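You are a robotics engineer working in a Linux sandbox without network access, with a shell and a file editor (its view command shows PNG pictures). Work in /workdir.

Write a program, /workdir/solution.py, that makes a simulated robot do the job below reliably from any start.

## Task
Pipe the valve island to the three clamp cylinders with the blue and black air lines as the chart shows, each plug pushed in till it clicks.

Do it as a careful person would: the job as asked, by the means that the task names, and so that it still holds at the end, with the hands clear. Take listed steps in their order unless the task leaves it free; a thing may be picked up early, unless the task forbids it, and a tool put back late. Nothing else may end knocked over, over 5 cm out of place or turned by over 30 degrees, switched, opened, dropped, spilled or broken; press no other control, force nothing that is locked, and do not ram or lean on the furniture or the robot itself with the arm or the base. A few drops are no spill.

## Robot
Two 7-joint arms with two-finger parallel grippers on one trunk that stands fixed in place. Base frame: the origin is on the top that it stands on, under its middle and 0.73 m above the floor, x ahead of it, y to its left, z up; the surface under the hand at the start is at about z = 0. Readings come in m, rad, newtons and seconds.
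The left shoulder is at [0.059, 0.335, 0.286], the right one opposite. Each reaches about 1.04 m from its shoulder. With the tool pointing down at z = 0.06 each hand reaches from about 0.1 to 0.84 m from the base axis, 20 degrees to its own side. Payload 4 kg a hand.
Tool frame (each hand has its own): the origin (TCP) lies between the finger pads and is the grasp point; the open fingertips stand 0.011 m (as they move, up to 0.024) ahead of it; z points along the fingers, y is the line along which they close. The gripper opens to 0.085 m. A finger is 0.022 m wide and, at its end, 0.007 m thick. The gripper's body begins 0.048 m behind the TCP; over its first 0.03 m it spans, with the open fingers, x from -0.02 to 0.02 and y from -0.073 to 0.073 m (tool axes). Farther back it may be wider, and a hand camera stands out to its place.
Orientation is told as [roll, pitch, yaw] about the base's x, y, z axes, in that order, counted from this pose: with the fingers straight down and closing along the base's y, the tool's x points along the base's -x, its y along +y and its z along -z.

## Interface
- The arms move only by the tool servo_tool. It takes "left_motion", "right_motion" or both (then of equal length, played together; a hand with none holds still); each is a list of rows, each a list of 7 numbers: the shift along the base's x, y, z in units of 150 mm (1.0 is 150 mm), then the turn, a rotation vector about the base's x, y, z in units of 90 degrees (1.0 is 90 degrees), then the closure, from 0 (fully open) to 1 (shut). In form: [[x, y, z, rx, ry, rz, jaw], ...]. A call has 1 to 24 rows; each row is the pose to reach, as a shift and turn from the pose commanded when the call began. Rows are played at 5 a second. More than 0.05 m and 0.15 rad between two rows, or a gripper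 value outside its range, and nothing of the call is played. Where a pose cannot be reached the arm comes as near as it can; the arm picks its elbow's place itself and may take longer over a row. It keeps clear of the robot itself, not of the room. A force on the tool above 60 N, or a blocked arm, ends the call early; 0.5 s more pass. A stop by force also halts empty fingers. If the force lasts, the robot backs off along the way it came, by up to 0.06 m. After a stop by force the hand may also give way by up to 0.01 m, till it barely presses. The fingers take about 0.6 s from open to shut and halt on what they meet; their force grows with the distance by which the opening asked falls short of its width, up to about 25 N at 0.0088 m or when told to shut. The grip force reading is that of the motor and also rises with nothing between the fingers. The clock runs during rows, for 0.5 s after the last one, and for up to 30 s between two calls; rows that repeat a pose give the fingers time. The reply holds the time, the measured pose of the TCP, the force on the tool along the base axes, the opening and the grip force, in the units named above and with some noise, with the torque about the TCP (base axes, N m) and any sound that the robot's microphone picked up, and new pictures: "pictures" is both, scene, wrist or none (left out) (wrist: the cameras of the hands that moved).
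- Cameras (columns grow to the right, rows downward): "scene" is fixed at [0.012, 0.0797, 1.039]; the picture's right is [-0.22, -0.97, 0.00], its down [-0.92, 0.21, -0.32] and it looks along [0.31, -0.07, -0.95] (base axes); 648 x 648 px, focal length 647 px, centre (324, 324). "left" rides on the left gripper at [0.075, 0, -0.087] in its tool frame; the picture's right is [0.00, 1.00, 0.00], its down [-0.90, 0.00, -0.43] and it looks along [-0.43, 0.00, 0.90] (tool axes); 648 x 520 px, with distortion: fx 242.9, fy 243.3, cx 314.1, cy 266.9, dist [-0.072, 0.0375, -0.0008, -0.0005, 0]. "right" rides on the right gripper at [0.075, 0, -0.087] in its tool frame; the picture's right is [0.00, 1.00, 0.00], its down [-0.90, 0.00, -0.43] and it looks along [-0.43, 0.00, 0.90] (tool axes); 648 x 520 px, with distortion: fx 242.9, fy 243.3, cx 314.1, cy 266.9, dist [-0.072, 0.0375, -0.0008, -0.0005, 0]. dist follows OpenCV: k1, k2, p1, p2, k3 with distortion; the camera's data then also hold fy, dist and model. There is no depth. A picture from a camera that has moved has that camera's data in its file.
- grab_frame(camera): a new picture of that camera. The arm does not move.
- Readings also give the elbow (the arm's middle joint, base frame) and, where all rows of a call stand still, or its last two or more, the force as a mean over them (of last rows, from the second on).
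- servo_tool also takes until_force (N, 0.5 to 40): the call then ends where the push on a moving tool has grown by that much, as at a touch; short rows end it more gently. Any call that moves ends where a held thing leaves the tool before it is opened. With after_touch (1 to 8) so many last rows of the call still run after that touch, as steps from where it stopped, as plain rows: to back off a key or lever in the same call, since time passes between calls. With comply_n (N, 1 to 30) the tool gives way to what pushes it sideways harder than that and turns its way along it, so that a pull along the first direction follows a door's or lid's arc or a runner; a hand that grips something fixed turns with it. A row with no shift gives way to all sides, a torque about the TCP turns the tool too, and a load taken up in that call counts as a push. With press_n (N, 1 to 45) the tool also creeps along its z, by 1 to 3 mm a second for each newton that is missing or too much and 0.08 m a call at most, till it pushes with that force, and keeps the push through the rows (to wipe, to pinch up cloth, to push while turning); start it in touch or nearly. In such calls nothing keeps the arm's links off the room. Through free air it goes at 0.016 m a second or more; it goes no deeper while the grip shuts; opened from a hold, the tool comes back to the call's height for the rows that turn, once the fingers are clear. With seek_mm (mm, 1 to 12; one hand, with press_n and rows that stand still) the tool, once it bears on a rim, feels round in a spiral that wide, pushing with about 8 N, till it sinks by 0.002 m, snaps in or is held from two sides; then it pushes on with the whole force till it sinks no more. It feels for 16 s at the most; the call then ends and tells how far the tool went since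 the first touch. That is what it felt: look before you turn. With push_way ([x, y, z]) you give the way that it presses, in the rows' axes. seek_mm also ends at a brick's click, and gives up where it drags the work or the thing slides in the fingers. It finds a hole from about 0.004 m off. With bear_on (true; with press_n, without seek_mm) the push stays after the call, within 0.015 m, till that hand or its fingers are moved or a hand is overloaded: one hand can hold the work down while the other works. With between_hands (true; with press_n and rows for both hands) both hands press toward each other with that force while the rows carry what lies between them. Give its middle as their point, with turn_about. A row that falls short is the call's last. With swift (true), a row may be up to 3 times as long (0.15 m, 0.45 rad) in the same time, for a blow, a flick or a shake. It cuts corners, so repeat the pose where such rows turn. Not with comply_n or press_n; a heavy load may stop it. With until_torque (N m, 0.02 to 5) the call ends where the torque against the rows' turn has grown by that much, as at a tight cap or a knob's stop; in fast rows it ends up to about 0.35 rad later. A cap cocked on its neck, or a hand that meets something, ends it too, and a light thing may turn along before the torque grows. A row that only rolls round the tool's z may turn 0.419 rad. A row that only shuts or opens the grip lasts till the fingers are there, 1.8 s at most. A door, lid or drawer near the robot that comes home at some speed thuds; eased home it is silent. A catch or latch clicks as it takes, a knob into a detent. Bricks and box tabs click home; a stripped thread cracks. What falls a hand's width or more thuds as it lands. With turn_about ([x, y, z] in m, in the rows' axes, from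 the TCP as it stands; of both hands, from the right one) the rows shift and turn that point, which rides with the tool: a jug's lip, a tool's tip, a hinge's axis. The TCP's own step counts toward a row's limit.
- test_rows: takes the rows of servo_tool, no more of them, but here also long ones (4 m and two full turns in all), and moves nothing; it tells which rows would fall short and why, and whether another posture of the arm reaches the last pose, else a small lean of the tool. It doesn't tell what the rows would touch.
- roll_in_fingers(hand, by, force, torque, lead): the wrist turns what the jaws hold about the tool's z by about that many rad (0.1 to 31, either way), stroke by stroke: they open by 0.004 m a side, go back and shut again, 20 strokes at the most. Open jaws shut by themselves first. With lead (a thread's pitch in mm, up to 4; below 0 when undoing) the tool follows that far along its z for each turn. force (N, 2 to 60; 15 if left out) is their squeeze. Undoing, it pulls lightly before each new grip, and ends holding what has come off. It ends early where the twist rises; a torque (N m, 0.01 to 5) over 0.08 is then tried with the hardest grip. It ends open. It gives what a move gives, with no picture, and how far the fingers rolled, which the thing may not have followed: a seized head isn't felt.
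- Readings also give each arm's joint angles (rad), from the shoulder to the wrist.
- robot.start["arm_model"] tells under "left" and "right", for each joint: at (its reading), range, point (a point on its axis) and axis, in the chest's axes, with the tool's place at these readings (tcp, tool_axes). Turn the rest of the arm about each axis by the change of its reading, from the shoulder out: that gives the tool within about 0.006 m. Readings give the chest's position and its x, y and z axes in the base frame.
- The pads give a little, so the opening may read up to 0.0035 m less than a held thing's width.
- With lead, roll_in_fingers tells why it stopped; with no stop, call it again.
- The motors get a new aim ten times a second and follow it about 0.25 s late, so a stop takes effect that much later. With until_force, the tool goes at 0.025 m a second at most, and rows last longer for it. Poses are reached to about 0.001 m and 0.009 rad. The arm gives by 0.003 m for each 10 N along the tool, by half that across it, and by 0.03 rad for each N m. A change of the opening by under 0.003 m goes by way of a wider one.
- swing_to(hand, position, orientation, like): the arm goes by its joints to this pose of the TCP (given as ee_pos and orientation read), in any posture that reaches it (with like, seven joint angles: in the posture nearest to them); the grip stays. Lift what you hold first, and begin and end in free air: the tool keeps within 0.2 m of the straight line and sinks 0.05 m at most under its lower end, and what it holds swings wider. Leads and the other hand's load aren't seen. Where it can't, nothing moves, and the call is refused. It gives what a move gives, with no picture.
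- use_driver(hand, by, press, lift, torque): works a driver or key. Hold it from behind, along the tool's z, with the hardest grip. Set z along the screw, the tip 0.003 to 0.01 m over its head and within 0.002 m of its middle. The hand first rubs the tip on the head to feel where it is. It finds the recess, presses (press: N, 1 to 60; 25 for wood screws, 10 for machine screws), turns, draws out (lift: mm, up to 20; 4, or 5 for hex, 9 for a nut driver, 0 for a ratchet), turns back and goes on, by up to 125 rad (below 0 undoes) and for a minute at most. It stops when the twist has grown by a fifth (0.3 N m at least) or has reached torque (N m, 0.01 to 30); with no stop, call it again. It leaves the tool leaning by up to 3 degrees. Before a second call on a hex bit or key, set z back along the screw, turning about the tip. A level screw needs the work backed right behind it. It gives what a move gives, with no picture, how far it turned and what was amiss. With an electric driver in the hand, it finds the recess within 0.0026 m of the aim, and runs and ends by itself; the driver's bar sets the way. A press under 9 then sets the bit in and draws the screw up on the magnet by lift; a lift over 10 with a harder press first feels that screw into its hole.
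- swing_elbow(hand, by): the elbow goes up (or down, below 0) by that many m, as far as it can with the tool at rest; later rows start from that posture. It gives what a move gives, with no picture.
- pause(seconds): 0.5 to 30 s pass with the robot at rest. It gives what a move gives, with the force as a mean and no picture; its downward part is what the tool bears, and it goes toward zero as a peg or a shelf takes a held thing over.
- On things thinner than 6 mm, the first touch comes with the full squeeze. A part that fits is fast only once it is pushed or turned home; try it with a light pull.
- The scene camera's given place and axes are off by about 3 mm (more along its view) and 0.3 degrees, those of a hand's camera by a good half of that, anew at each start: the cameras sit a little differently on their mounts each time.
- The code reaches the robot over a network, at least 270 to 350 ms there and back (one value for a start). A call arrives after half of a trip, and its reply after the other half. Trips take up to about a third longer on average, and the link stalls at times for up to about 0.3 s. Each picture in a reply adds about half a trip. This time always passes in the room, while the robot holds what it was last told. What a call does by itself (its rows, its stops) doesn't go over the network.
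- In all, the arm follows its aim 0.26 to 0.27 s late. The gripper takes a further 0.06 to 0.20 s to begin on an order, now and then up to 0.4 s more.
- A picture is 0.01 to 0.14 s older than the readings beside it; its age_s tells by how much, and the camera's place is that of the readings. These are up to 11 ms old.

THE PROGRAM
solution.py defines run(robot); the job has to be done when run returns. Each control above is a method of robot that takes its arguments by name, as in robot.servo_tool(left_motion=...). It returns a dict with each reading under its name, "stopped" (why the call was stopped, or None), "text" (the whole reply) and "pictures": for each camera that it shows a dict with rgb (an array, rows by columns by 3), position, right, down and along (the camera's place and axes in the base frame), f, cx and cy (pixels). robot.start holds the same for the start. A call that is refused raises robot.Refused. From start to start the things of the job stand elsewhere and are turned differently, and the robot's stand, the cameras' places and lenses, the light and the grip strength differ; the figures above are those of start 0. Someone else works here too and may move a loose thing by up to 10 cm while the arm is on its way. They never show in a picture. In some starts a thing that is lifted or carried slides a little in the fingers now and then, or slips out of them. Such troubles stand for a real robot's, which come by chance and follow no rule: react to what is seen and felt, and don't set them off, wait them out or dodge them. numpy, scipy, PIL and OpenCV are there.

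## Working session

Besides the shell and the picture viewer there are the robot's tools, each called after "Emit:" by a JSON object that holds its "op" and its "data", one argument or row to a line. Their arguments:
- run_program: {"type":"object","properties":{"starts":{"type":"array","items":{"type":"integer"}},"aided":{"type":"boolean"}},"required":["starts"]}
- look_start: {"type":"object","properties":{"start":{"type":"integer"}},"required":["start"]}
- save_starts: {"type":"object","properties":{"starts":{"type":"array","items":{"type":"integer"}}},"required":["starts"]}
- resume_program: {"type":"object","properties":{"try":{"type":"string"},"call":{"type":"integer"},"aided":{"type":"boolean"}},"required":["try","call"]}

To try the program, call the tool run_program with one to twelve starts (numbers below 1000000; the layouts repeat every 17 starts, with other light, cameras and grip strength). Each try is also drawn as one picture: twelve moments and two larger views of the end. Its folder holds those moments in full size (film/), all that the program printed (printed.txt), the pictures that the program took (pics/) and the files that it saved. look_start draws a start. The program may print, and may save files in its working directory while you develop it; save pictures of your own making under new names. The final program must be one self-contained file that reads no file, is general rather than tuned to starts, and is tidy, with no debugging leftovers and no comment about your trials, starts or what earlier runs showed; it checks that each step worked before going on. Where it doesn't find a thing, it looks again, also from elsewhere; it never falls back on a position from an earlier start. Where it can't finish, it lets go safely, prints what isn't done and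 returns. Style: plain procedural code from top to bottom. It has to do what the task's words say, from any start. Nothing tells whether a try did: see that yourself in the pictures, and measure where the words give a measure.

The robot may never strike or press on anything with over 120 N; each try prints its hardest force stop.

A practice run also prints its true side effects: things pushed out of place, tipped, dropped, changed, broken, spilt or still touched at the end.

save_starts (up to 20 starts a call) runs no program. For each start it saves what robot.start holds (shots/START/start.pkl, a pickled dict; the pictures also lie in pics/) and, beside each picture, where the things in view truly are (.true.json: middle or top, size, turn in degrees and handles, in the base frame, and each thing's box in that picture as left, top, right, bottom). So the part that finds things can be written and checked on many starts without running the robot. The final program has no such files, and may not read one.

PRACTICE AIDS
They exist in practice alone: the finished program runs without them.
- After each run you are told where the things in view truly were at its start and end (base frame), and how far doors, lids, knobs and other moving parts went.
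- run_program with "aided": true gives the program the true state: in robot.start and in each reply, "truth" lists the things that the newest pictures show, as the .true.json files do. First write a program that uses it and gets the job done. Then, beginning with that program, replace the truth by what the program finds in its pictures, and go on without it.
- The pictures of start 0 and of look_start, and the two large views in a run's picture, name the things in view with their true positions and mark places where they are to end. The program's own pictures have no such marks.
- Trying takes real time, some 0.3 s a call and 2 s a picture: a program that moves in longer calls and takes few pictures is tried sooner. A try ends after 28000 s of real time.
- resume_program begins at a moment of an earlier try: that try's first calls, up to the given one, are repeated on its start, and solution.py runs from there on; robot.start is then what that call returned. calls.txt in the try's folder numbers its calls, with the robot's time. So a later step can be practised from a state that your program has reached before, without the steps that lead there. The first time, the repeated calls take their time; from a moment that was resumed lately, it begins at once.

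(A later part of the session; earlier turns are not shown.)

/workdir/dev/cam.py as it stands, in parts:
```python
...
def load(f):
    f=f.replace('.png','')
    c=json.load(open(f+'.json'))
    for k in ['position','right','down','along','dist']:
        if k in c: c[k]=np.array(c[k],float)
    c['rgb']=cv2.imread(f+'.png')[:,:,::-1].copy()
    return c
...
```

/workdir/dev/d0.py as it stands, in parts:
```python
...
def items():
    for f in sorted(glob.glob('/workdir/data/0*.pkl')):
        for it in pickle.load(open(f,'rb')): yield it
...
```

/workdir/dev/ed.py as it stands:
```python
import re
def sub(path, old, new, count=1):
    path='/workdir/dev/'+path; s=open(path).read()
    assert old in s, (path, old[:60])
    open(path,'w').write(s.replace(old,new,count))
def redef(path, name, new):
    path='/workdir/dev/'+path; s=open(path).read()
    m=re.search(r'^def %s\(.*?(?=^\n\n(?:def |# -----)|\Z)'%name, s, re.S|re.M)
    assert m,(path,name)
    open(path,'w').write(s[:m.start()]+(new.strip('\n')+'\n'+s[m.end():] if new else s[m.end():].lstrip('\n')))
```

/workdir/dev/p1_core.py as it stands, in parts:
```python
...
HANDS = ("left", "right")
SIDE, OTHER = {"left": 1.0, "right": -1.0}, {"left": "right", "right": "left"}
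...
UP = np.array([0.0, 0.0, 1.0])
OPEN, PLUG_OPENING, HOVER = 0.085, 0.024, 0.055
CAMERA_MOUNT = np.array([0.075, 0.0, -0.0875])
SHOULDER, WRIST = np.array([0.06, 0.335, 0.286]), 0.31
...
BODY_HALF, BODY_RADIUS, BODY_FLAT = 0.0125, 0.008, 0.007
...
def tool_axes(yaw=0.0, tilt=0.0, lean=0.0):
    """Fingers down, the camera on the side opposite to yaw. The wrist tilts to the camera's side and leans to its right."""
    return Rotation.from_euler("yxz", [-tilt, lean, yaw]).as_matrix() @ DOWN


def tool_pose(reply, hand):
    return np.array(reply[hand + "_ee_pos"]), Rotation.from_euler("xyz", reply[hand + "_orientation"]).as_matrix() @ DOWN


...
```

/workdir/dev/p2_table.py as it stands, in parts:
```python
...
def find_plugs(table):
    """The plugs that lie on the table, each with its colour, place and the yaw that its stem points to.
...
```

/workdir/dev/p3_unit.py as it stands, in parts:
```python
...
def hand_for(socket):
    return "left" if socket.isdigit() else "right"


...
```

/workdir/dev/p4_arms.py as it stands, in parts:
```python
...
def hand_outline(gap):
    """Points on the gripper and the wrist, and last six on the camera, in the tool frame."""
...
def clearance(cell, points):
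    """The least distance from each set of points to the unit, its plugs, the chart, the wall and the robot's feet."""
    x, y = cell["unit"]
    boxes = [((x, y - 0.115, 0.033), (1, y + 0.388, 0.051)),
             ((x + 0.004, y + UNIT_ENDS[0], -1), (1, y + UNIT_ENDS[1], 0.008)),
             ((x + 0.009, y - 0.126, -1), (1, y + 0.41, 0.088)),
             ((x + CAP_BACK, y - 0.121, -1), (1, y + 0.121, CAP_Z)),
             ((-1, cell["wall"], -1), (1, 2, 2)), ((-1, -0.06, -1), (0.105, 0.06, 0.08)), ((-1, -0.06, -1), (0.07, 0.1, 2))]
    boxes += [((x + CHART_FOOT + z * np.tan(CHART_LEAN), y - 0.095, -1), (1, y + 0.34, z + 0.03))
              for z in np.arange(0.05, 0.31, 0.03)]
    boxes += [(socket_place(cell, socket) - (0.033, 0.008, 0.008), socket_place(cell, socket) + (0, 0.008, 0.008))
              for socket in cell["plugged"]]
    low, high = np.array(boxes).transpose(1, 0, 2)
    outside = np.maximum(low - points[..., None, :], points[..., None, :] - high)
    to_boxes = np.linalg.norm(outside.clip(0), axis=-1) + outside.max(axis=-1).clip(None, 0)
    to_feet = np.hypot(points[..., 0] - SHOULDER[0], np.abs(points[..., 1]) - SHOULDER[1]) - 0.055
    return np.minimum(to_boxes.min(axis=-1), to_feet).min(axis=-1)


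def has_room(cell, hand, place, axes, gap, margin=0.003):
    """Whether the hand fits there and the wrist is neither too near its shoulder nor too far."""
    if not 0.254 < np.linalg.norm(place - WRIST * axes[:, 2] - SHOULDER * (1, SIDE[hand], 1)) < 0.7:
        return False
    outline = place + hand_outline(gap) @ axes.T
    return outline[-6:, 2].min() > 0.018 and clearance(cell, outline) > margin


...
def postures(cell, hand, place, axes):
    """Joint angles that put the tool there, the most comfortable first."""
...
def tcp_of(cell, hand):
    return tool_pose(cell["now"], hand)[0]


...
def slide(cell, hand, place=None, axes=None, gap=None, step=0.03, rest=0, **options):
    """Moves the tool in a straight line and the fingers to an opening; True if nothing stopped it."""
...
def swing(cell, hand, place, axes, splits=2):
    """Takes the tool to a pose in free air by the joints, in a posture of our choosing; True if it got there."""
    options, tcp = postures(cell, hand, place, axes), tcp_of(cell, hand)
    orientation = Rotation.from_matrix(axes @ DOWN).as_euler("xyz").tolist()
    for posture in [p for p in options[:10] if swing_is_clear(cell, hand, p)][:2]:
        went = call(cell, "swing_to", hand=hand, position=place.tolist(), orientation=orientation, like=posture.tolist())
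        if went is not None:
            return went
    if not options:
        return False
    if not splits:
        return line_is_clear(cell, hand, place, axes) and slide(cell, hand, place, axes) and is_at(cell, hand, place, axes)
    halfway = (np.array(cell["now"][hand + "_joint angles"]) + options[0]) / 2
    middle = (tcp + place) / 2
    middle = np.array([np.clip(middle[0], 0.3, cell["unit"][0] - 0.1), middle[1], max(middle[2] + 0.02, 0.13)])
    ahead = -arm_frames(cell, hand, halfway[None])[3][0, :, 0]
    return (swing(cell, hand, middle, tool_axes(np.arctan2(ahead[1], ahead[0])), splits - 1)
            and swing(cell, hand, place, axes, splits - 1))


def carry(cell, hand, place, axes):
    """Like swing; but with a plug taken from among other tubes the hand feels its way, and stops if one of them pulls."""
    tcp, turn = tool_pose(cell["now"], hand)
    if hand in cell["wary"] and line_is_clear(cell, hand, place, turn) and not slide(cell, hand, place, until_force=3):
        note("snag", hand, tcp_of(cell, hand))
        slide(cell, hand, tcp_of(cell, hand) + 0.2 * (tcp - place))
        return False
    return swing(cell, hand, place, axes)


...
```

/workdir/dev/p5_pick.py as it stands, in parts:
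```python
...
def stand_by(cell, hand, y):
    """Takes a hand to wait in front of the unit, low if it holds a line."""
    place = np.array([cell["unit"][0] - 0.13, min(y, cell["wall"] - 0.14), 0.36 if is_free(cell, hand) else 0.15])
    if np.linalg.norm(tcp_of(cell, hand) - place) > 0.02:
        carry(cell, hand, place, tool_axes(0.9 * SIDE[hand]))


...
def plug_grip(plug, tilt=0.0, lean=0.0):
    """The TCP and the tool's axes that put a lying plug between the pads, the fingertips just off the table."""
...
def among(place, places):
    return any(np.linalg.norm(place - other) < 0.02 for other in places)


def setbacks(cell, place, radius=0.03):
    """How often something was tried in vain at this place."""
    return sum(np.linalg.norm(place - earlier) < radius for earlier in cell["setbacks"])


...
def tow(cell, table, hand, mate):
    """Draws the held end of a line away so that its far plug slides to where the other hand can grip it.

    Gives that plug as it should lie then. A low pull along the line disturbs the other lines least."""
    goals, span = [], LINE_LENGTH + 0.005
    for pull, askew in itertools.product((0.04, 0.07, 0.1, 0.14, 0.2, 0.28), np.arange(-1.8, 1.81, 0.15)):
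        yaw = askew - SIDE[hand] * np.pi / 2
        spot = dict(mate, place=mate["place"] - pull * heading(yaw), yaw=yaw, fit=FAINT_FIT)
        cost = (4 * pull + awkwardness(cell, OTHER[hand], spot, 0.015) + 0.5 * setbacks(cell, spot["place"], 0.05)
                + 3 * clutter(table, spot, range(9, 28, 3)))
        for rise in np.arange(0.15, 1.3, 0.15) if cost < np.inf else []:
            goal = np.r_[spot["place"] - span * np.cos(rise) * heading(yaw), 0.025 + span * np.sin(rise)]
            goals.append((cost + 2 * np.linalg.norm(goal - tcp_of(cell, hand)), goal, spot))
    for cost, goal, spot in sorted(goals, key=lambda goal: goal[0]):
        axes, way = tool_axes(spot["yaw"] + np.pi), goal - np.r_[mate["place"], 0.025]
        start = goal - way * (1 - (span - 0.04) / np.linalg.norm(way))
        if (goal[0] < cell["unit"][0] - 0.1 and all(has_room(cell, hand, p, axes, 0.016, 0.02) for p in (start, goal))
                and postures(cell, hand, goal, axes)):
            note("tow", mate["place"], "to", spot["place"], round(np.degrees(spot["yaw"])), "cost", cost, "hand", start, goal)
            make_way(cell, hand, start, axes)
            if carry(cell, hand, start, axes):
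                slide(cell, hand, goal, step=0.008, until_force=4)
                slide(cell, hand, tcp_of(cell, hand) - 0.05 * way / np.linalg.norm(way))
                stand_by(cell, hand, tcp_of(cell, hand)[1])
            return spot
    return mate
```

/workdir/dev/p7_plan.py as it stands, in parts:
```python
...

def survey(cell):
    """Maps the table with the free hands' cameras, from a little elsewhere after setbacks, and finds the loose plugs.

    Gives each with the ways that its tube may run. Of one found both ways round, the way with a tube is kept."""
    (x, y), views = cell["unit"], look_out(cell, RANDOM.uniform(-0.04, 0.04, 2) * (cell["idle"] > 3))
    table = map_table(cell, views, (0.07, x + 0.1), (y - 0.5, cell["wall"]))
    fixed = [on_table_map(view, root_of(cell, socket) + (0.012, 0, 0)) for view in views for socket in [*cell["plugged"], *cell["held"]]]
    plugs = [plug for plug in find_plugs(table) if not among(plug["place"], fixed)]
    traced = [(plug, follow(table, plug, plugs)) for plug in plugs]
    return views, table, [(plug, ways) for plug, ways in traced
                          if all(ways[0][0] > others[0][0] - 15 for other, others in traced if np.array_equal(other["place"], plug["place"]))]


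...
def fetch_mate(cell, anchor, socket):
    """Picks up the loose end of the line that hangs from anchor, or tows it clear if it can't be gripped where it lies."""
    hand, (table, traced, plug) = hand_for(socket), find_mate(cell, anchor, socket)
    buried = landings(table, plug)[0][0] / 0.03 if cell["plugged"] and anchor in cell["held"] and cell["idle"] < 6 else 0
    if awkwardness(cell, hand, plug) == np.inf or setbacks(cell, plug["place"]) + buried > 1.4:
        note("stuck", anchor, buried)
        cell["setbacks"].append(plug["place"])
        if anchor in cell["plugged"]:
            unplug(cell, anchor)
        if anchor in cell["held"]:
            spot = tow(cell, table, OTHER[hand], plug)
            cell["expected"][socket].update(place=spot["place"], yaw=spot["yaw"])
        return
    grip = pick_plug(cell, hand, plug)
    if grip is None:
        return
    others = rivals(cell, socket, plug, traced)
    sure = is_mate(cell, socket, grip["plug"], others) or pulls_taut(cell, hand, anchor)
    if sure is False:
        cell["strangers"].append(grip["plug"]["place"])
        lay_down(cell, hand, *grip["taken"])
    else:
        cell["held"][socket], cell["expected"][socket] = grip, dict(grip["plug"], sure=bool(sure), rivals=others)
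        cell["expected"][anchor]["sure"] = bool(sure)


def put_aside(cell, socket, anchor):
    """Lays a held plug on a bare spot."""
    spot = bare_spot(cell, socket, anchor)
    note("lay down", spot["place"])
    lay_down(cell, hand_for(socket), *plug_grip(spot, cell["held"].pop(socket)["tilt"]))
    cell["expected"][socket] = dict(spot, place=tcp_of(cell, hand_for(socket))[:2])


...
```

View /workdir/v/a.png

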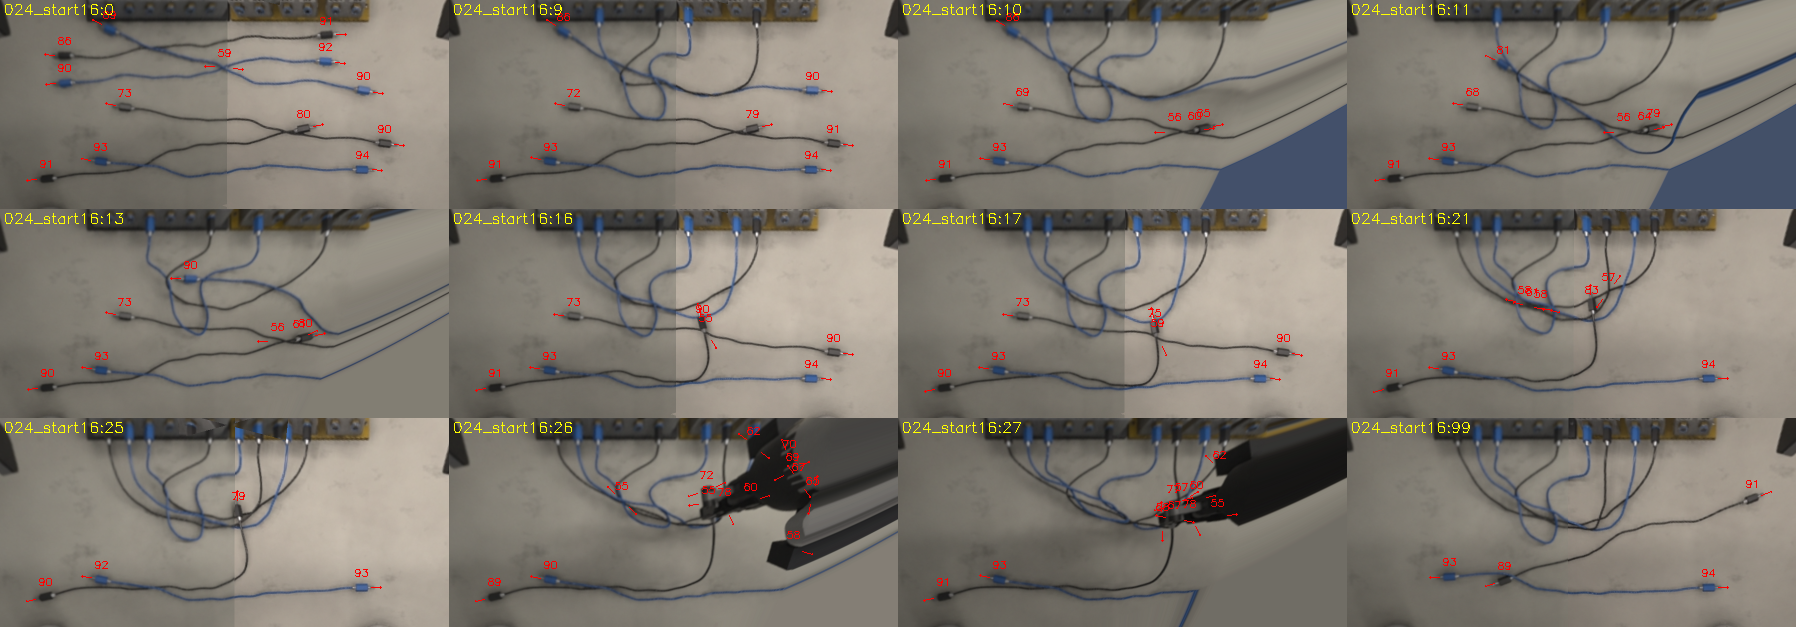

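```bash
cd /workdir; awk '/=== step 21 /{f=1} /=== step 23 /{f=0} /=== step 24 /{f=1} /=== step 29 /{f=0} f' runs/024_start16/log.txt | cut -c1-250
```

```text
=== step 21 plugged 8 held []
  #208 490s (2.1) swing   r p[0.3053, -0.2334, 0.3201] o[0, 0, -14] F[-0.3, 0.2, 0.7] g0.0263 e-0.36  
  #209 491s (2.7) servo pic36  l p[0.3053, 0.187, 0.3201] o[0, 0, 14] F[-0.2, 1.2, 0.4] g0.0852 e0.34 r p[0.3055, -0.2331, 0.3199] o[0, 0, -14] F[0.0, 0.1, -0.5] g0.0848 e-0.36  
first end [(-1.95, ('4', 'C IN'), [0.162, 0.335], 0.91, (np.float64(0.7), np.float64(0.0), -10, -32, np.float64(0.0))), (-1.31, ('C IN', '4'), [0.318, -0.061], 0.81, (np.float64(0.0), np.float64(0.7), -11, -155, np.float64(0.0))), (-1.16, ('C IN', '4
survey call 209
hover left [0.1622, 0.3348] 103 tilt 40 lean 0
   REFUSED swing_to it found no way there; nothing moved
   REFUSED swing_to it found no way there; nothing moved
  #210 497s (1.9) swing   l p[0.3, 0.2527, 0.2208] o[0, 0, 62] F[1.0, 0.5, -0.2] g0.0852 e0.33  
   REFUSED swing_to it found no way there; nothing moved
   REFUSED swing_to it found no way there; nothing moved
  #211 499s (1.3) swing   l p[0.3, 0.2857, 0.1714] o[0, 0, 84] F[-0.3, 0.4, -0.1] g0.0852 e0.34  
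   REFUSED swing_to it found no way there; nothing moved
   REFUSED swing_to it found no way there; nothing moved
=== step 22 plugged 8 held []
  #212 504s (2.9) swing   l p[0.3053, 0.187, 0.3201] o[0, 0, 14] F[-0.1, 0.2, 0.1] g0.0852 e0.34  
  #213 505s (3.1) servo pic37  l p[0.3053, 0.1869, 0.32] o[0, 0, 15] F[0.3, 0.1, -0.3] g0.0852 e0.34 r p[0.3054, -0.2331, 0.32] o[0, 0, -14] F[-0.7, 0.4, 0.1] g0.0848 e-0.36  
first end [(-1.45, ('4', 'C IN'), [0.162, 0.335], 0.91, (np.float64(0.7), np.float64(0.0), -11, -32, np.float64(0.0))), (-1.32, ('C IN', '4'), [0.318, -0.061], 0.8, (np.float64(0.0), np.float64(0.7), -11, -154, np.float64(0.0))), (-1.05, ('4', 'C IN'
survey call 213
hover left [0.1624, 0.3351] 101 tilt 40 lean 0
   REFUSED swing_to it found no way there; nothing moved
   REFUSED swing_to it found no way there; nothing moved
  #214 510s (2.1) swing   l p[0.3002, 0.252, 0.2206] o[0, 0, 62] F[-0.6, 0.4, 0.8] g0.0852 e0.33  
   REFUSED swing_to it found no way there; nothing moved
   REFUSED swing_to it found no way there; nothing moved
  #215 513s (1.4) swing   l p[0.3004, 0.2851, 0.1708] o[0, 0, 83] F[0.3, -0.5, -0.1] g0.0852 e0.34  
   REFUSED swing_to it found no way there; nothing moved
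   REFUSED swing_to it found no way there; nothing moved
=== step 24 plugged 8 held []
  #229 562s (2.7) swing   r p[0.2684, -0.2487, 0.3202] o[0, 0, -14] F[0.3, -0.4, -0.5] g0.0260 e-0.39  
  #230 563s (2.0) swing   l p[0.2672, 0.1714, 0.32] o[0, 0, 15] F[0.6, 0.0, -0.2] g0.0852 e0.34  
  #231 565s (3.1) servo pic41  l p[0.2678, 0.1713, 0.3199] o[0, 0, 14] F[-0.1, -0.1, -0.4] g0.0852 e0.34 r p[0.2685, -0.2484, 0.3199] o[0, 0, -14] F[-0.1, 0.7, 0.7] g0.0853 e-0.39  
first end [(-1.33, ('C IN', '4'), [0.334, -0.05], 0.79, (np.float64(0.0), np.float64(0.7), -11, -147, np.float64(0.0))), (-1.08, ('C OUT', '5'), [0.18, -0.298], 0.94, (np.float64(0.61), np.float64(0.35), -7, -70, np.float64(0.14))), (-0.97, ('4', 'C 
survey call 231
hover right [0.3337, -0.0498] 1 tilt 0 lean 0
  #232 570s (3.6) swing   r p[0.3288, -0.0498, 0.0804] o[0, 0, 1] F[-0.5, 0.0, -0.4] g0.0853 e-0.20  
  #233 572s (2.1) servo pic42  r p[0.3287, -0.0498, 0.0803] o[0, 0, 1] F[0.1, -0.2, 0.0] g0.0245 e-0.20  
close look [([1.6, -0.5], 6, 0.89, 0.104)]
landing [23]
  #234 573s (1.1) servo   r p[0.3482, -0.0494, 0.0407] o[0, 0, 7] F[-0.3, -0.9, -0.3] g0.0245 e-0.19  
  #235 575s (1.3) servo  {'until_force': 9} r p[0.347, -0.0483, 0.0241] o[0, 0, 8] F[0.0, -0.2, -0.1] g0.0245 e-0.18  
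  #236 577s (4.2) servo  {'until_force': 9} r p[0.3308, -0.0509, 0.0246] o[0, 0, 8] F[1.4, -0.3, -0.5] g0.0245 e-0.17  
  #237 578s (4.6) servo   r p[0.3299, -0.0506, 0.0248] o[0, 0, 8] F[1.7, -1.0, -0.9] g0.0161 e-0.17  
grip 0 0 hold [-4.7126, -0.0, 17.7983] off [0.2342, 0.4109, -0.6158] 0.0161
crowd 0.0664 0.0
  #238 582s (16.5) servo  {'until_force': 4} r p[0.3092, -0.053, 0.0973] o[0, 0, 8] F[1.8, -0.1, -0.2] g0.0161 e-0.22  
=== step 25 plugged 8 held ['C IN']
  #239 583s (3.6) swing   l p[0.282, 0.1674, 0.3197] o[0, 0, 14] F[0.8, -0.1, 0.3] g0.0852 e0.34  
  #240 584s (3.4) servo pic43  l p[0.2818, 0.1676, 0.3198] o[0, 0, 14] F[1.5, 0.7, 0.6] g0.0852 e0.34  
second end C IN 4 True near [0.1618, 0.3355] [(0.6, [0.162, 0.335], 0.9, -19), (1.01, [0.376, -0.089], 0.73, -40), (1.18, [0.343, -0.125], 0.79, -30)]
survey call 240
stuck C IN 0.0
tow [0.1621, 0.3354] to [0.1828, 0.2686] 107 cost 1.0278 hand [0.2969, -0.1002, 0.0854] [0.3289, -0.2037, 0.0997]
  #241 591s (18.5) servo  {'until_force': 3} r p[0.3046, -0.076, 0.0913] o[1, 0, 8] F[1.7, 1.0, -0.7] g0.0161 e-0.23 STOP row 2 (right hand): FORCE; the commanded pose now lies on th 
snag right [0.3046, -0.076, 0.0913]
  #242 592s (3.5) servo   r p[0.3058, -0.0664, 0.0931] o[0, 0, 8] F[1.7, 0.2, -1.1] g0.0161 e-0.23  
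=== step 26 plugged 8 held ['C IN']
  #243 594s (5.0) swing   l p[0.315, 0.1943, 0.3196] o[0, 0, 15] F[0.6, -0.3, 0.0] g0.0852 e0.34  
  #244 595s (4.0) servo pic44  l p[0.3147, 0.1942, 0.3197] o[0, 0, 14] F[-0.3, 0.7, -0.5] g0.0852 e0.34  
second end C IN 4 True near [0.1828, 0.2686] [(1.18, [0.319, -0.158], 0.78, -36), (1.19, [0.162, 0.335], 0.91, -19), (1.31, [0.348, -0.125], 0.77, -25)]
survey call 244
hover left [0.3192, -0.1576] -147 tilt 0 lean 0
  #245 600s (12.8) servo  {'until_force': 3} r p[0.3087, -0.0814, 0.096] o[0, 0, 8] F[0.9, 1.7, -0.8] g0.0161 e-0.24 STOP row 1 (right hand): FORCE; the commanded pose now lies on th 
snag right [0.3087, -0.0814, 0.096]
  #246 601s (4.8) servo   r p[0.2992, -0.0122, 0.0825] o[0, 0, 8] F[0.3, 0.7, -0.3] g0.0161 e-0.19  
   REFUSED swing_to it found no way there; nothing moved
   REFUSED swing_to it found no way there; nothing moved
   REFUSED swing_to it found no way there; nothing moved
   REFUSED swing_to it found no way there; nothing moved
   REFUSED swing_to it found no way there; nothing moved
   REFUSED swing_to it found no way there; nothing moved
  #247 605s (2.2) servo   l p[0.3161, 0.1204, 0.2947] o[0, 0, 56] F[0.0, -0.3, -0.3] g0.0852 e0.33  {'left hand out of reach, approached as far as the arm can': 'row 7 (row 7: the arm would meet the other arm; short by 0.014 m and 0.14 rad)'}
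=== step 27 plugged 8 held ['C IN']
  #248 611s (12.6) servo  {'until_force': 3} r p[0.3442, -0.1104, 0.1506] o[0, 0, 8] F[1.0, 0.1, -0.3] g0.0161 e-0.28  
  #249 615s (6.8) swing   r p[0.3448, -0.1109, 0.1502] o[0, 0, -51] F[-1.5, 0.0, 0.1] g0.0161 e-0.28  
  #250 619s (4.0) swing   l p[0.2845, 0.1494, 0.3199] o[0, 0, 14] F[-0.4, 0.5, 0.2] g0.0852 e0.34  
  #251 620s (2.4) servo pic45  l p[0.2846, 0.1493, 0.3202] o[0, 0, 14] F[-0.3, -0.3, 0.0] g0.0852 e0.34  
second end C IN 4 True near [0.1828, 0.2686] [(1.0, [0.466, -0.288], 0.74, -29), (1.09, [0.164, 0.308], 0.88, -18), (1.15, [0.441, -0.242], 0.7, -24)]
survey call 251
stuck C IN 0
=== step 28 plugged 8 held ['C IN']
  #252 626s (4.9) swing   l p[0.3026, 0.2117, 0.3202] o[0, 0, 14] F[0.1, -0.1, 0.2] g0.0852 e0.34  
  #253 627s (3.0) servo pic46  l p[0.3026, 0.2113, 0.32] o[0, 0, 14] F[0.8, -0.6, 0.1] g0.0852 e0.34  
second end C IN 4 True near [0.466, -0.2878] [(0.42, [0.462, -0.282], 0.75, -25), (0.55, [0.394, -0.258], 0.71, -26), (0.55, [0.462, -0.282], 0.75, -29)]
survey call 253
stuck C IN 0
```

```bash
cd /workdir; cat dev/build.sh; cat dev/p2_table.py; cat dev/story.py
```

```text
#!/bin/bash
# usage: build.sh main.py [cell.pkl]
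cd /workdir
cat dev/p[1-8]_*.py $1 dev/debug.py > solution.py
if [ -n "$2" ]; then python3 - "$2" >> solution.py <<'PY'
import sys,pickle
print("_CELL = _pk.loads(%r)" % open(sys.argv[1],'rb').read())
PY
fi
python3 -m py_compile solution.py && wc -l solution.py


# ---------------------------------------------------------------- the table from above

def top_view(views, xs, ys, height):
    """The views redrawn on a level plane at 1 mm a cell: rows run along x, columns along y.

    Each layer holds the colours, the cells in sight, and how much farther they are than from the nearest camera."""
    x, y = np.meshgrid(np.arange(xs[0], xs[1], 0.001), np.arange(ys[0], ys[1], 0.001), indexing="ij")
    points = np.stack([x, y, np.full_like(x, height)], axis=-1)
    layers = []
    for view in views:
        pixels = project(view, points)
        seen = in_sight(view, pixels)
        layers.append((sample(view["rgb"], pixels), seen, np.linalg.norm(points - view["position"], axis=-1) + ~seen))
    nearest = np.min([distance for _, _, distance in layers], axis=0)
    return x, y, [(rgb, seen, distance - nearest) for rgb, seen, distance in layers]


def off_table(cell, x, y):
    """Where the unit, the wall, the arms' feet and the post stand."""
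    across = y - cell["unit"][1]
    unit = (x > cell["unit"][0]) & (across > UNIT_ENDS[0] - 0.004) & (across < UNIT_ENDS[1] + 0.004)
    feet = np.hypot(x - SHOULDER[0], np.abs(y) - SHOULDER[1]) < 0.056
    return unit | feet | (y > cell["wall"] - 0.012) | ((x < 0.105) & (np.abs(y) < 0.06))


def disc(width):
    return cv2.getStructuringElement(cv2.MORPH_ELLIPSE, (width, width))


def rate_cells(rgb, seen):
    """How dark, blue and black each cell is against the table around it, and how like a tube of each colour."""
    filled = cv2.blur(rgb * seen[..., None], (91, 91)) / (cv2.blur(seen.astype(np.float32), (91, 91))[..., None] + 1e-4)
    rgb = np.where(seen[..., None], rgb, filled).clip(0, 255)
    closed = cv2.morphologyEx(cv2.GaussianBlur(rgb, (0, 0), 1.5), cv2.MORPH_CLOSE, np.ones((21, 21), np.uint8))
    ratio = rgb / (np.maximum(cv2.blur(closed, (7, 7)), cv2.medianBlur(rgb.astype(np.uint8), 51)) + 1)
    dark = seen * (1 - ratio[..., 0]).clip(0, 1)
    tint = 1.5 * (ratio[..., 2] - ratio[..., 0]).clip(0, 1)
    maps = {"seen": seen.astype(np.float32), "dark": dark, "blue": np.minimum(dark, tint), "black": (dark - tint).clip(0, 1)}
    thin = dark - 0.7 * cv2.morphologyEx(dark, cv2.MORPH_OPEN, disc(15))
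    for colour in COLOURS:
        maps[colour + " tube"] = cv2.GaussianBlur((np.minimum(maps[colour], thin) / 0.35).clip(0, 1), (0, 0), 0.8)
    return maps


def map_table(cell, views, xs, ys, height=BODY_FLAT):
    """Maps of the table from the nearest view. Tubes come from both views where they meet, so that a raised one has no gap."""
    x, y, layers = top_view(views, xs, ys, height)
    table = {"origin": np.array([xs[0], ys[0]])}
    for rgb, seen, farther in layers:
        for name, values in rate_cells(rgb, seen & ~off_table(cell, x, y)).items():
            table[name] = np.maximum(table.get(name, 0), values * (farther <= (0.07 if "tube" in name else 0)))
    return table


def read_map(table, layer, points):
    """Values of a map at an array (n, m, 2) of places (x, y)."""
    return sample(table[layer], ((points - table["origin"]) / 0.001)[..., ::-1])


def patch(along, across):
    """A grid of (along, across) offsets given in mm, mirrored about the axis."""
    return np.array([(a, s * c) for s in (-1, 1) for a in along for c in across]) / 1000


def around(poses, offsets):
    """The offsets set out from each pose (x, y, yaw)."""
    ahead, left = heading(poses[:, 2:3]), heading(poses[:, 2:3] + np.pi / 2)
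    return poses[:, None, :2] + ahead * offsets[:, :1] + left * offsets[:, 1:]


def fit_plug(table, colour, place):
    """The pose of a plug's body near place, and how like a plug it is. Its top may glare, so its outline counts."""
    side, end = np.linspace(-10, 10, 8), np.linspace(-6, 6, 8)
    outlines = [np.vstack([patch(side, [width]), patch(end, [length])[:, ::-1]]) for width, length in ((6, 10.5), (10.5, 16))]

    def score(poses):
        inner, outer = [read_map(table, colour, around(poses, outline)) for outline in outlines]
        sides, ends = np.tanh((inner - outer) / 0.2).reshape(-1, 2, 2, 8).mean(axis=3).transpose(1, 0, 2)
        solid = np.sort(np.minimum(inner / 0.35, 1), axis=1)
        return (0.18 * sides.mean(axis=1) + 0.14 * sides.min(axis=1) + 0.21 * ends.mean(axis=1) + 0.1 * ends.min(axis=1)
                + 0.1 * solid.mean(axis=1) + 0.15 * solid[:, :4].mean(axis=1) + 0.13 * (inner - outer).mean(axis=1))

    shifts = np.linspace(-0.0075, 0.0075, 7)
    first = np.stack(np.meshgrid(place[0] + shifts, place[1] + shifts, np.arange(0, np.pi, np.pi / 12)), axis=-1).reshape(-1, 3)
    return refine(score, first[np.argmax(score(first))], [0.003, 0.003, 0.25], 6)


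def tail_strength(table, colour, pose):
    """How plainly a tube leaves the ferrule at the back of this pose."""
    bends, shifts = np.meshgrid(np.linspace(-14, 14, 15), np.linspace(-0.002, 0.002, 3))
    back = np.r_[np.arange(0.021, 0.026, 0.001), np.arange(0.026, 0.05, 0.003)]
    sideways = shifts.reshape(-1, 1) + bends.reshape(-1, 1) * (back - 0.012) ** 2
    offsets = np.stack([-np.broadcast_to(back, sideways.shape), sideways], axis=-1).reshape(-1, 2)
    values = read_map(table, colour + " tube", around(pose[None], offsets)).reshape(sideways.shape)
    return float((values.mean(axis=1) - 0.006 * np.abs(bends.ravel())).max())


def find_plugs(table):
    """The plugs that lie on the table, each with its colour, place and the yaw that its stem points to.

    One with a tube at both ends is listed both ways round."""
    bodies = []
    for colour in COLOURS:
        solid = cv2.morphologyEx(cv2.blur(table[colour], (3, 3)), cv2.MORPH_CLOSE, disc(11))
        core = cv2.GaussianBlur(cv2.erode(solid, disc(11)), (0, 0), 3)
        for _ in range(60):
            row, column = np.unravel_index(np.argmax(core), core.shape)
            if core[row, column] < 0.07:
                break
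            cv2.circle(core, (int(column), int(row)), 10, 0, -1)
            bodies.append((colour, *fit_plug(table, colour, table["origin"] + 0.001 * np.array([row, column]))))
    plugs = []
    for colour, pose, fit in sorted(bodies, key=lambda body: -body[2]):
        if fit > FAINT_FIT and all(np.linalg.norm(pose[:2] - plug["place"]) > 0.0135 for plug in plugs):
            tails = {yaw: tail_strength(table, colour, np.r_[pose[:2], yaw]) for yaw in (wrap(pose[2]), wrap(pose[2] + np.pi))}
            plugs += [{"colour": colour, "place": pose[:2], "yaw": yaw, "fit": fit}
                      for yaw, tail in tails.items() if tail > max(tails.values()) - 0.3]
    return plugs


def tail_of(plug):
    return plug["place"] - FERRULE_END * heading(plug["yaw"])


def trace(table, colour, start, yaw, plugs):
    """Follows a tube for a line's length by beam search.

    Gives (score, path, plug), best first: the best way to each of the plugs, and the best way that ends at none."""
    paths, yaws, scores = start[None, None], np.array([yaw]), np.zeros(1)
    turns = np.linspace(-0.48, 0.48, 9)
    ends = [(-np.inf, None, plug) for plug in plugs + [None]]
    for length in np.arange(TRACE_STEP, LINE_LENGTH + 0.07, TRACE_STEP):
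        ahead = yaws[:, None] + turns
        tips = paths[:, -1:] + TRACE_STEP * heading(ahead)
        totals = (scores[:, None] + read_map(table, colour + " tube", tips) - 1 - 5 * turns ** 2).ravel()
        order = np.argsort(-totals)
        bins = np.round(np.column_stack([tips.reshape(-1, 2) / 0.002, ahead.ravel() / 0.2])) @ [1e6, 1e3, 1]
        keep = order[np.sort(np.unique(bins[order], return_index=True)[1])[:700]]
        paths = np.concatenate([paths[keep // len(turns)], tips.reshape(-1, 1, 2)[keep]], axis=1)
        yaws, scores = ahead.ravel()[keep], totals[keep]
        for n, (best, _, plug) in enumerate(ends if length > LINE_LENGTH - 0.09 else []):
            miss = 10 if plug is None else (np.linalg.norm(paths[:, -1] - tail_of(plug), axis=1) / 0.003
                                            + 2 * wrap(yaws - plug["yaw"]) ** 2)
            ratings = scores - miss - ((length - LINE_LENGTH) / 0.02) ** 2
            if ratings.max() > best:
                ends[n] = (ratings.max(), paths[np.argmax(ratings)], plug)
    return sorted(ends, key=lambda end: -end[0])
import sys,re
# one line per step
for d in sys.argv[1:]:
    rng=None
    if ':' in d: d,r=d.split(':'); rng=[int(v) for v in r.split('-')]
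    print(d); out=[]; call=0; first=1
    for l in open(f'/workdir/runs/{d}/log.txt'):
        l=l.replace('np.float64','')
        nums=lambda s:[float(v) for v in re.findall(r'-?\d+\.?\d*(?:e-?\d+)?',s)]
        if l.startswith('  #'):
            call=int(l.split()[0][1:])
            if 'STOP' in l and 'FORCE' not in l: out.append('STOP#%d'%call)
            if 'pop' in l: out.append('POP#%d'%call)
        elif l.startswith('first end'):
            m=re.search(r"\('(.*?)', '(.*?)'\)",l); out.append('B(%s)'%(m.group(1) if m else '-'))
        elif l.startswith('second end'): out.append('M(%s)'%re.search(r'second end (.*?) (True|False)',l).group(0)[11:-3].replace(' T','').replace(' Fa','?'))
        elif l.startswith('hover'): v=nums(l); out.append('h%.2f,%.2f,%d'%tuple(v[:3])+('t%d/%d'%tuple(v[3:5]) if v[3] or v[4] else ''))
        elif l.startswith('close look []'): out.append('notseen')
        elif l.startswith('landing'):
            v=nums(l); 
            if v and min(v)>12: out.append('L%d'%min(v))
        elif l.startswith('grip'): v=nums(l); out.append('g%.0f/%.0f/%.1f'%(v[2],v[4],v[-1]*1000))
        elif l.startswith('pick failed'): v=nums(l); out.append('PICKFAIL z%.0f gap%.0f'%(v[2],v[3]*1000))
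        elif l.startswith('seat '): out.append('S('+l[5:].strip().replace(' tilt 0 roll 0','')+')')
        elif l.startswith('depth'): v=nums(l); out.append('ok' if 'True' in l else 'MISS%.0f,%.1f,%.1f'%tuple(v[:3]))
        elif l.startswith('seek'): v=nums(l); out.append('seek%.0f,%.0f,%.0f'%tuple(v[:3])+l.split()[-1][0])
        elif l.startswith('=== step'):
            n=int(l.split()[2]); s=' '.join(out)
            if not rng or rng[0]<=n<=rng[1]: print('%d#%d %s'%(n,first,s),end='\n' if re.search('MISS|FAIL|tow|slip|STOP|POP|notseen',s) else ' | ')
            out=[]; first=call
        elif l.startswith('   REFUSED'): out.append('refused')
        elif l.split() and l.split()[0] in ('tow','stuck','slipped','taut','lay','wiggle','snag'): out.append(' '.join(l.split()[:1 if l[0:3] in('tow','lay','stu','sna') else 2 if l[0]=='w' else 4]))
    print()
```

```bash
cd /workdir; cat > dev/probe3.py <<'E'


def run(robot):
    cell = {"robot": robot, "now": robot.start, "arms": robot.start.get("arm_model"), "jaw": dict.fromkeys(HANDS, 0.0),
            "mount": dict.fromkeys(HANDS, CAMERA_MOUNT), "plugged": set(), "held": {}, "expected": {}, "wary": set(),
            "popped": False, "clicked": False, "setbacks": [], "strangers": [], "idle": 0, "unit": np.array([0.476, -0.173]), "wall": 0.527}
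    swing(cell, "left", np.array([0.28, 0.28, 0.12]), tool_axes(1.6))
    slide(cell, "left", gap=PLUG_OPENING)
    tcp, turn = tool_pose(cell["now"], "left")
    out = []
    for place in ((0.162, 0.335), (0.155, 0.358), (0.18, 0.305), (0.177, 0.369), (0.15, 0.25), (0.2, 0.33)):
        for yaw in (1.35, 1.8):
            plug = {"place": np.array(place), "yaw": yaw}
            for t in (-40, -30, -20, 0, 20, 30, 40):
                for l in (-20, -10, 0, 10, 20):
                    p, a = plug_grip(plug, np.radians(t), np.radians(l))
                    d = np.linalg.norm(p + HOVER * UP - WRIST * a[:, 2] - SHOULDER)
                    if not 0.23 < d < 0.34 or clearance(cell, p + hand_outline(PLUG_OPENING) @ a.T) < 0.003: continue
                    spin = Rotation.from_matrix(a @ turn.T).as_rotvec() / (np.pi / 2)
                    rows = [[*map(float, np.r_[(p + r * UP - tcp) / 0.15, spin]), 0.7] for r in (HOVER, 0)]
                    rep = robot.test_rows(left_motion=rows)
                    ok = all(has_room(cell, "left", p + r * UP, a, PLUG_OPENING) for r in (0, HOVER))
                    out.append((place, yaw, t, l, d, ok, bool(postures(cell, "left", p, a)), rep["text"]))
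    _pk.dump(out, open("tests.pkl", "wb"))
    print(len(out), out[0][-1][:600])
E
dev/build.sh dev/probe3.py
```

```text
1257 solution.py
```

Emit:
{"op": "run_program", "data": {
  "starts": [16],
  "aided": true
}}

```text
start 16: the program ran to its end; ended at 43 s after 106 calls; force stops 0; side effects: none; picture: runs/025_start16/film.png
truly, at the start (base frame, m): blue air line middle [0.181, -0.036, 0.003]; blue air plug middle [0.198, 0.232, 0.007], turned -8.0 degrees; blue air plug middle [0.18, -0.305, 0.007], turned 178.0 degrees; black air line middle [0.21, 0.075, 0.003]; black air plug middle [0.162, 0.339, 0.007], turned 5.0 degrees; black air plug middle [0.264, -0.188, 0.007], turned -168.0 degrees; black air line middle [0.269, -0.083, 0.003]; black air plug middle [0.307, 0.184, 0.007], turned -8.0 degrees; black air plug middle [0.233, -0.351, 0.007], turned 173.0 degrees; blue air line middle [0.385, -0.044, 0.005]; blue air plug middle [0.464, 0.213, 0.007], turned -21.0 degrees; blue air plug middle [0.339, -0.308, 0.007], turned 171.0 degrees; black air line middle [0.432, 0.036, 0.003]; black air plug middle [0.41, 0.305, 0.007], turned -1.0 degrees; black air plug middle [0.451, -0.234, 0.007], turned -175.0 degrees; blue air line middle [0.381, 0.035, 0.003]
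truly, at the end (base frame, m): blue air line middle [0.181, -0.036, 0.003]; blue air plug middle [0.198, 0.232, 0.007], turned -8.0 degrees; blue air plug middle [0.18, -0.305, 0.007], turned 178.0 degrees; black air line middle [0.21, 0.075, 0.003]; black air plug middle [0.162, 0.339, 0.007], turned 5.0 degrees; black air plug middle [0.264, -0.188, 0.007], turned -168.0 degrees; black air line middle [0.269, -0.083, 0.003]; black air plug middle [0.307, 0.184, 0.007], turned -8.0 degrees; black air plug middle [0.233, -0.351, 0.007], turned 173.0 degrees; blue air line middle [0.385, -0.044, 0.005]; blue air plug middle [0.464, 0.213, 0.007], turned -21.0 degrees; blue air plug middle [0.339, -0.308, 0.007], turned 171.0 degrees; black air line middle [0.432, 0.036, 0.003]; black air plug middle [0.41, 0.305, 0.007], turned -1.0 degrees; black air plug middle [0.451, -0.234, 0.007], turned -175.0 degrees; blue air line middle [0.381, 0.035, 0.003]
104 every row is in reach
```

```bash
cd /workdir; python3 - <<'E'
import pickle,re,collections
o=pickle.load(open('runs/025_start16/tests.pkl','rb'))
texts=collections.Counter(re.sub(r'[\d.]+','#',x[-1])[:230] for x in o)
ids={t:chr(65+i) for i,t in enumerate(texts)}
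for t,n in texts.items(): print(ids[t],n,t)
last=None
for p,y,t,l,d,ok,post,text in o:
    if (p,y)!=last: print('\n',p,y,end=': ')
    last=(p,y)
    print('%d/%d d%d%s%s %s'%(t,l,d*1000,'+' if ok else '-','p' if post else '',ids[re.sub(r'[\d.]+','#',text)[:230]]),end=', ')
E
```

```text
A 84 every row is in reach
B 8 left hand would fall short: row #, # (row #: joint # at its end (# is at the shoulder); short by # m and # rad; no clear posture reaches the last pose from here; it does with the tool turned by [-#, #, #] rad about the base axes)
C 9 left hand would fall short: row # (row #: joint # at its end (# is at the shoulder); short by # m and # rad; no clear posture reaches the last pose from here; it does with the tool turned by [-#, #, #] rad about the base axes)
D 2 left hand would fall short: row # (row #: joint # at its end (# is at the shoulder); short by # m and # rad; no clear posture reaches the last pose from here; it does with the tool turned by [-#, -#, #] rad about the base axes)
E 1 left hand would fall short: row #, # (row #: joint # at its end (# is at the shoulder); short by # m and # rad; another posture of the arm reaches the last pose)

 (0.162, 0.335) 1.35: -30/20 d275+p A, -20/20 d256- A, 0/20 d232- B, 20/20 d240- C, 30/20 d254- A, 40/20 d272+p A, 
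 (0.162, 0.335) 1.8: -20/20 d236- D, 0/20 d233- C, 20/20 d261-p A, 30/10 d252- A, 30/20 d282+p A, 40/-20 d241- E, 40/-10 d248- A, 40/0 d261+p A, 40/10 d281+p A, 40/20 d306+p A, 
 (0.155, 0.358) 1.35: -20/20 d258-p A, 
 (0.155, 0.358) 1.8: 0/20 d230- C, 20/20 d248- A, 30/10 d233- B, 30/20 d265+p A, 40/10 d260+p A, 40/20 d286+p A, 
 (0.18, 0.305) 1.35: -30/10 d242- A, -30/20 d278+p A, -20/20 d265+p A, 0/20 d254- A, 20/10 d231- B, 20/20 d271+p A, 30/10 d253- A, 30/20 d287+p A, 40/0 d254- A, 40/10 d278+p A, 40/20 d307+p A, 
 (0.18, 0.305) 1.8: -20/20 d236- D, 0/20 d249- A, 20/10 d254- A, 20/20 d289+p A, 30/-20 d232- B, 30/-10 d242- C, 30/0 d259- A, 30/10 d284+p A, 30/20 d313+p A, 40/-20 d274+p A, 40/-10 d282+p A, 40/0 d296+p A, 40/10 d315+p A, 40/20 d339+p A, 
 (0.177, 0.369) 1.35: -20/10 d247- A, -20/20 d282+p A, 0/20 d244- C, 20/20 d235- B, 30/20 d241- A, 40/20 d253-p A, 
 (0.177, 0.369) 1.8: 0/20 d252- A, 20/20 d266+p A, 30/10 d245- A, 30/20 d280+p A, 40/0 d245- A, 40/10 d270+p A, 40/20 d299+p A, 
 (0.15, 0.25) 1.35: -40/20 d244- A, -30/20 d234- C, -20/20 d231- C, 0/20 d247- C, 20/10 d256- A, 20/20 d290+p A, 30/10 d288+p A, 30/20 d316+p A, 40/10 d319+p A, 
 (0.15, 0.25) 1.8: 0/20 d230- B, 20/-10 d237- B, 20/0 d247- C, 20/10 d267+p A, 20/20 d292+p A, 30/-10 d280+p A, 30/0 d288+p A, 30/10 d304+p A, 30/20 d325+p A, 40/-10 d322+p A, 40/0 d328+p A, 
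 (0.2, 0.33) 1.35: -30/20 d306+p A, -20/10 d249- A, -20/20 d289+p A, 0/20 d268+p A, 20/20 d273+p A, 30/10 d245- A, 30/20 d283+p A, 40/0 d237- A, 40/10 d266+p A, 40/20 d297+p A, 
 (0.2, 0.33) 1.8: -20/20 d264+ A, 0/20 d268+p A, 20/10 d259- A, 20/20 d297+p A, 30/-10 d231- B, 30/0 d255- A, 30/10 d284+p A, 30/20 d317+p A, 40/-20 d258+p A, 40/-10 d270+p A, 40/0 d289+p A, 40/10 d312+p A, 40/20 d339+p A, 
```

```bash
cd /workdir; python3 - <<'E'
exec(open('/workdir/dev/ed.py').read())
sub('p4_arms.py','''def has_room(cell, hand, place, axes, gap, margin=0.003):
    """Whether the hand fits there and the wrist is neither too near its shoulder nor too far."""
    if not 0.254 < np.linalg.norm(place - WRIST * axes[:, 2] - SHOULDER * (1, SIDE[hand], 1)) < 0.7:
''','''def shoulder_to_wrist(hand, place, axes):
    return place - WRIST * axes[:, 2] - SHOULDER * (1, SIDE[hand], 1)


def has_room(cell, hand, place, axes, gap, margin=0.003):
    """Whether the hand fits there and the wrist is neither too near its shoulder nor too far."""
    if not 0.254 < np.linalg.norm(shoulder_to_wrist(hand, place, axes)) < 0.7:
''')
sub('p4_arms.py','''    options, tcp = postures(cell, hand, place, axes), tcp_of(cell, hand)
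    orientation''','''    arm = shoulder_to_wrist(hand, place, axes)
    if np.linalg.norm(arm) < 0.28:  # the arm folds this tightly only in a straight move
        return swing(cell, hand, place + arm * (0.31 / np.linalg.norm(arm) - 1), axes, splits) and slide(cell, hand, place, axes)
    options, tcp = postures(cell, hand, place, axes), tcp_of(cell, hand)
    orientation''')
sub('p4_arms.py','not slide(cell, hand, place, until_force=3):','not slide(cell, hand, place, until_force=4.5):')
sub('p7_plan.py','''def survey(cell):''','''def is_hidden(cell, view, place):
    """Whether a hand that holds a line stands between this view's camera and a place on the table."""
    ray = np.linspace(view["position"], np.r_[place, BODY_FLAT], 20)[:, None]
    poses = [tool_pose(cell["now"], hand_for(socket)) for socket in cell["held"]]
    return any(np.linalg.norm(ray - tcp - hand_outline(0.016) @ turn.T, axis=2).min() < 0.035 for tcp, turn in poses)


def survey(cell):''')
sub('p7_plan.py','''for socket in [*cell["plugged"], *cell["held"]]]
    plugs = [plug for plug in find_plugs(table) if not among(plug["place"], fixed)]''','''for socket in cell["plugged"]]
    plugs = [plug for plug in find_plugs(table) if not (among(plug["place"], fixed) or is_hidden(cell, views[0], plug["place"]))]''')
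sub('p5_pick.py','''            if carry(cell, hand, start, axes):
                slide(cell, hand, goal, step=0.008, until_force=4)
                slide(cell, hand, tcp_of(cell, hand) - 0.05 * way / np.linalg.norm(way))
                stand_by(cell, hand, tcp_of(cell, hand)[1])
            return spot
    return mate''','''            if not carry(cell, hand, start, axes):
                return None
            slide(cell, hand, goal, step=0.008, until_force=4)
            slide(cell, hand, tcp_of(cell, hand) - 0.05 * way / np.linalg.norm(way))
            stand_by(cell, hand, tcp_of(cell, hand)[1])
            return spot
    return None''')
sub('p5_pick.py','Gives that plug as it should lie then. A low','Gives that plug as it should lie then, or None. A low')
sub('p7_plan.py','''        if anchor in cell["held"]:
            spot = tow(cell, table, OTHER[hand], plug)
            cell["expected"][socket].update(place=spot["place"], yaw=spot["yaw"])
        return''','''        spot = anchor in cell["held"] and tow(cell, table, OTHER[hand], plug)
        if spot:
            cell["expected"][socket].update(place=spot["place"], yaw=spot["yaw"])
        elif anchor in cell["held"] and setbacks(cell, plug["place"]) > 2:
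            put_aside(cell, anchor, None)
        return''')
E
grep -n "def root_of" -A10 dev/p3_unit.py; dev/build.sh dev/main.py
```

```text
13:def root_of(cell, socket):
14-    """Where the tube leaves the plug for this socket, whether that sits in it or is still in the hand."""
15-    if socket not in cell["held"]:
16-        return socket_place(cell, socket) - (BODY_HALF + FERRULE_END, 0, 0)
17-    tcp, turn = tool_pose(cell["now"], hand_for(socket))
18-    return tcp + turn @ (cell["held"][socket]["hold"] + (FERRULE_END, 0, 0))
19-
20-
21-def fit_rings(views, unit, sockets, spread):
22-    """The unit's place near the given one that lays these sockets' blue rings on the pictures, and how well."""
23-    turns = np.linspace(0, 2 * np.pi, 16, endpoint=False)
1274 solution.py
```

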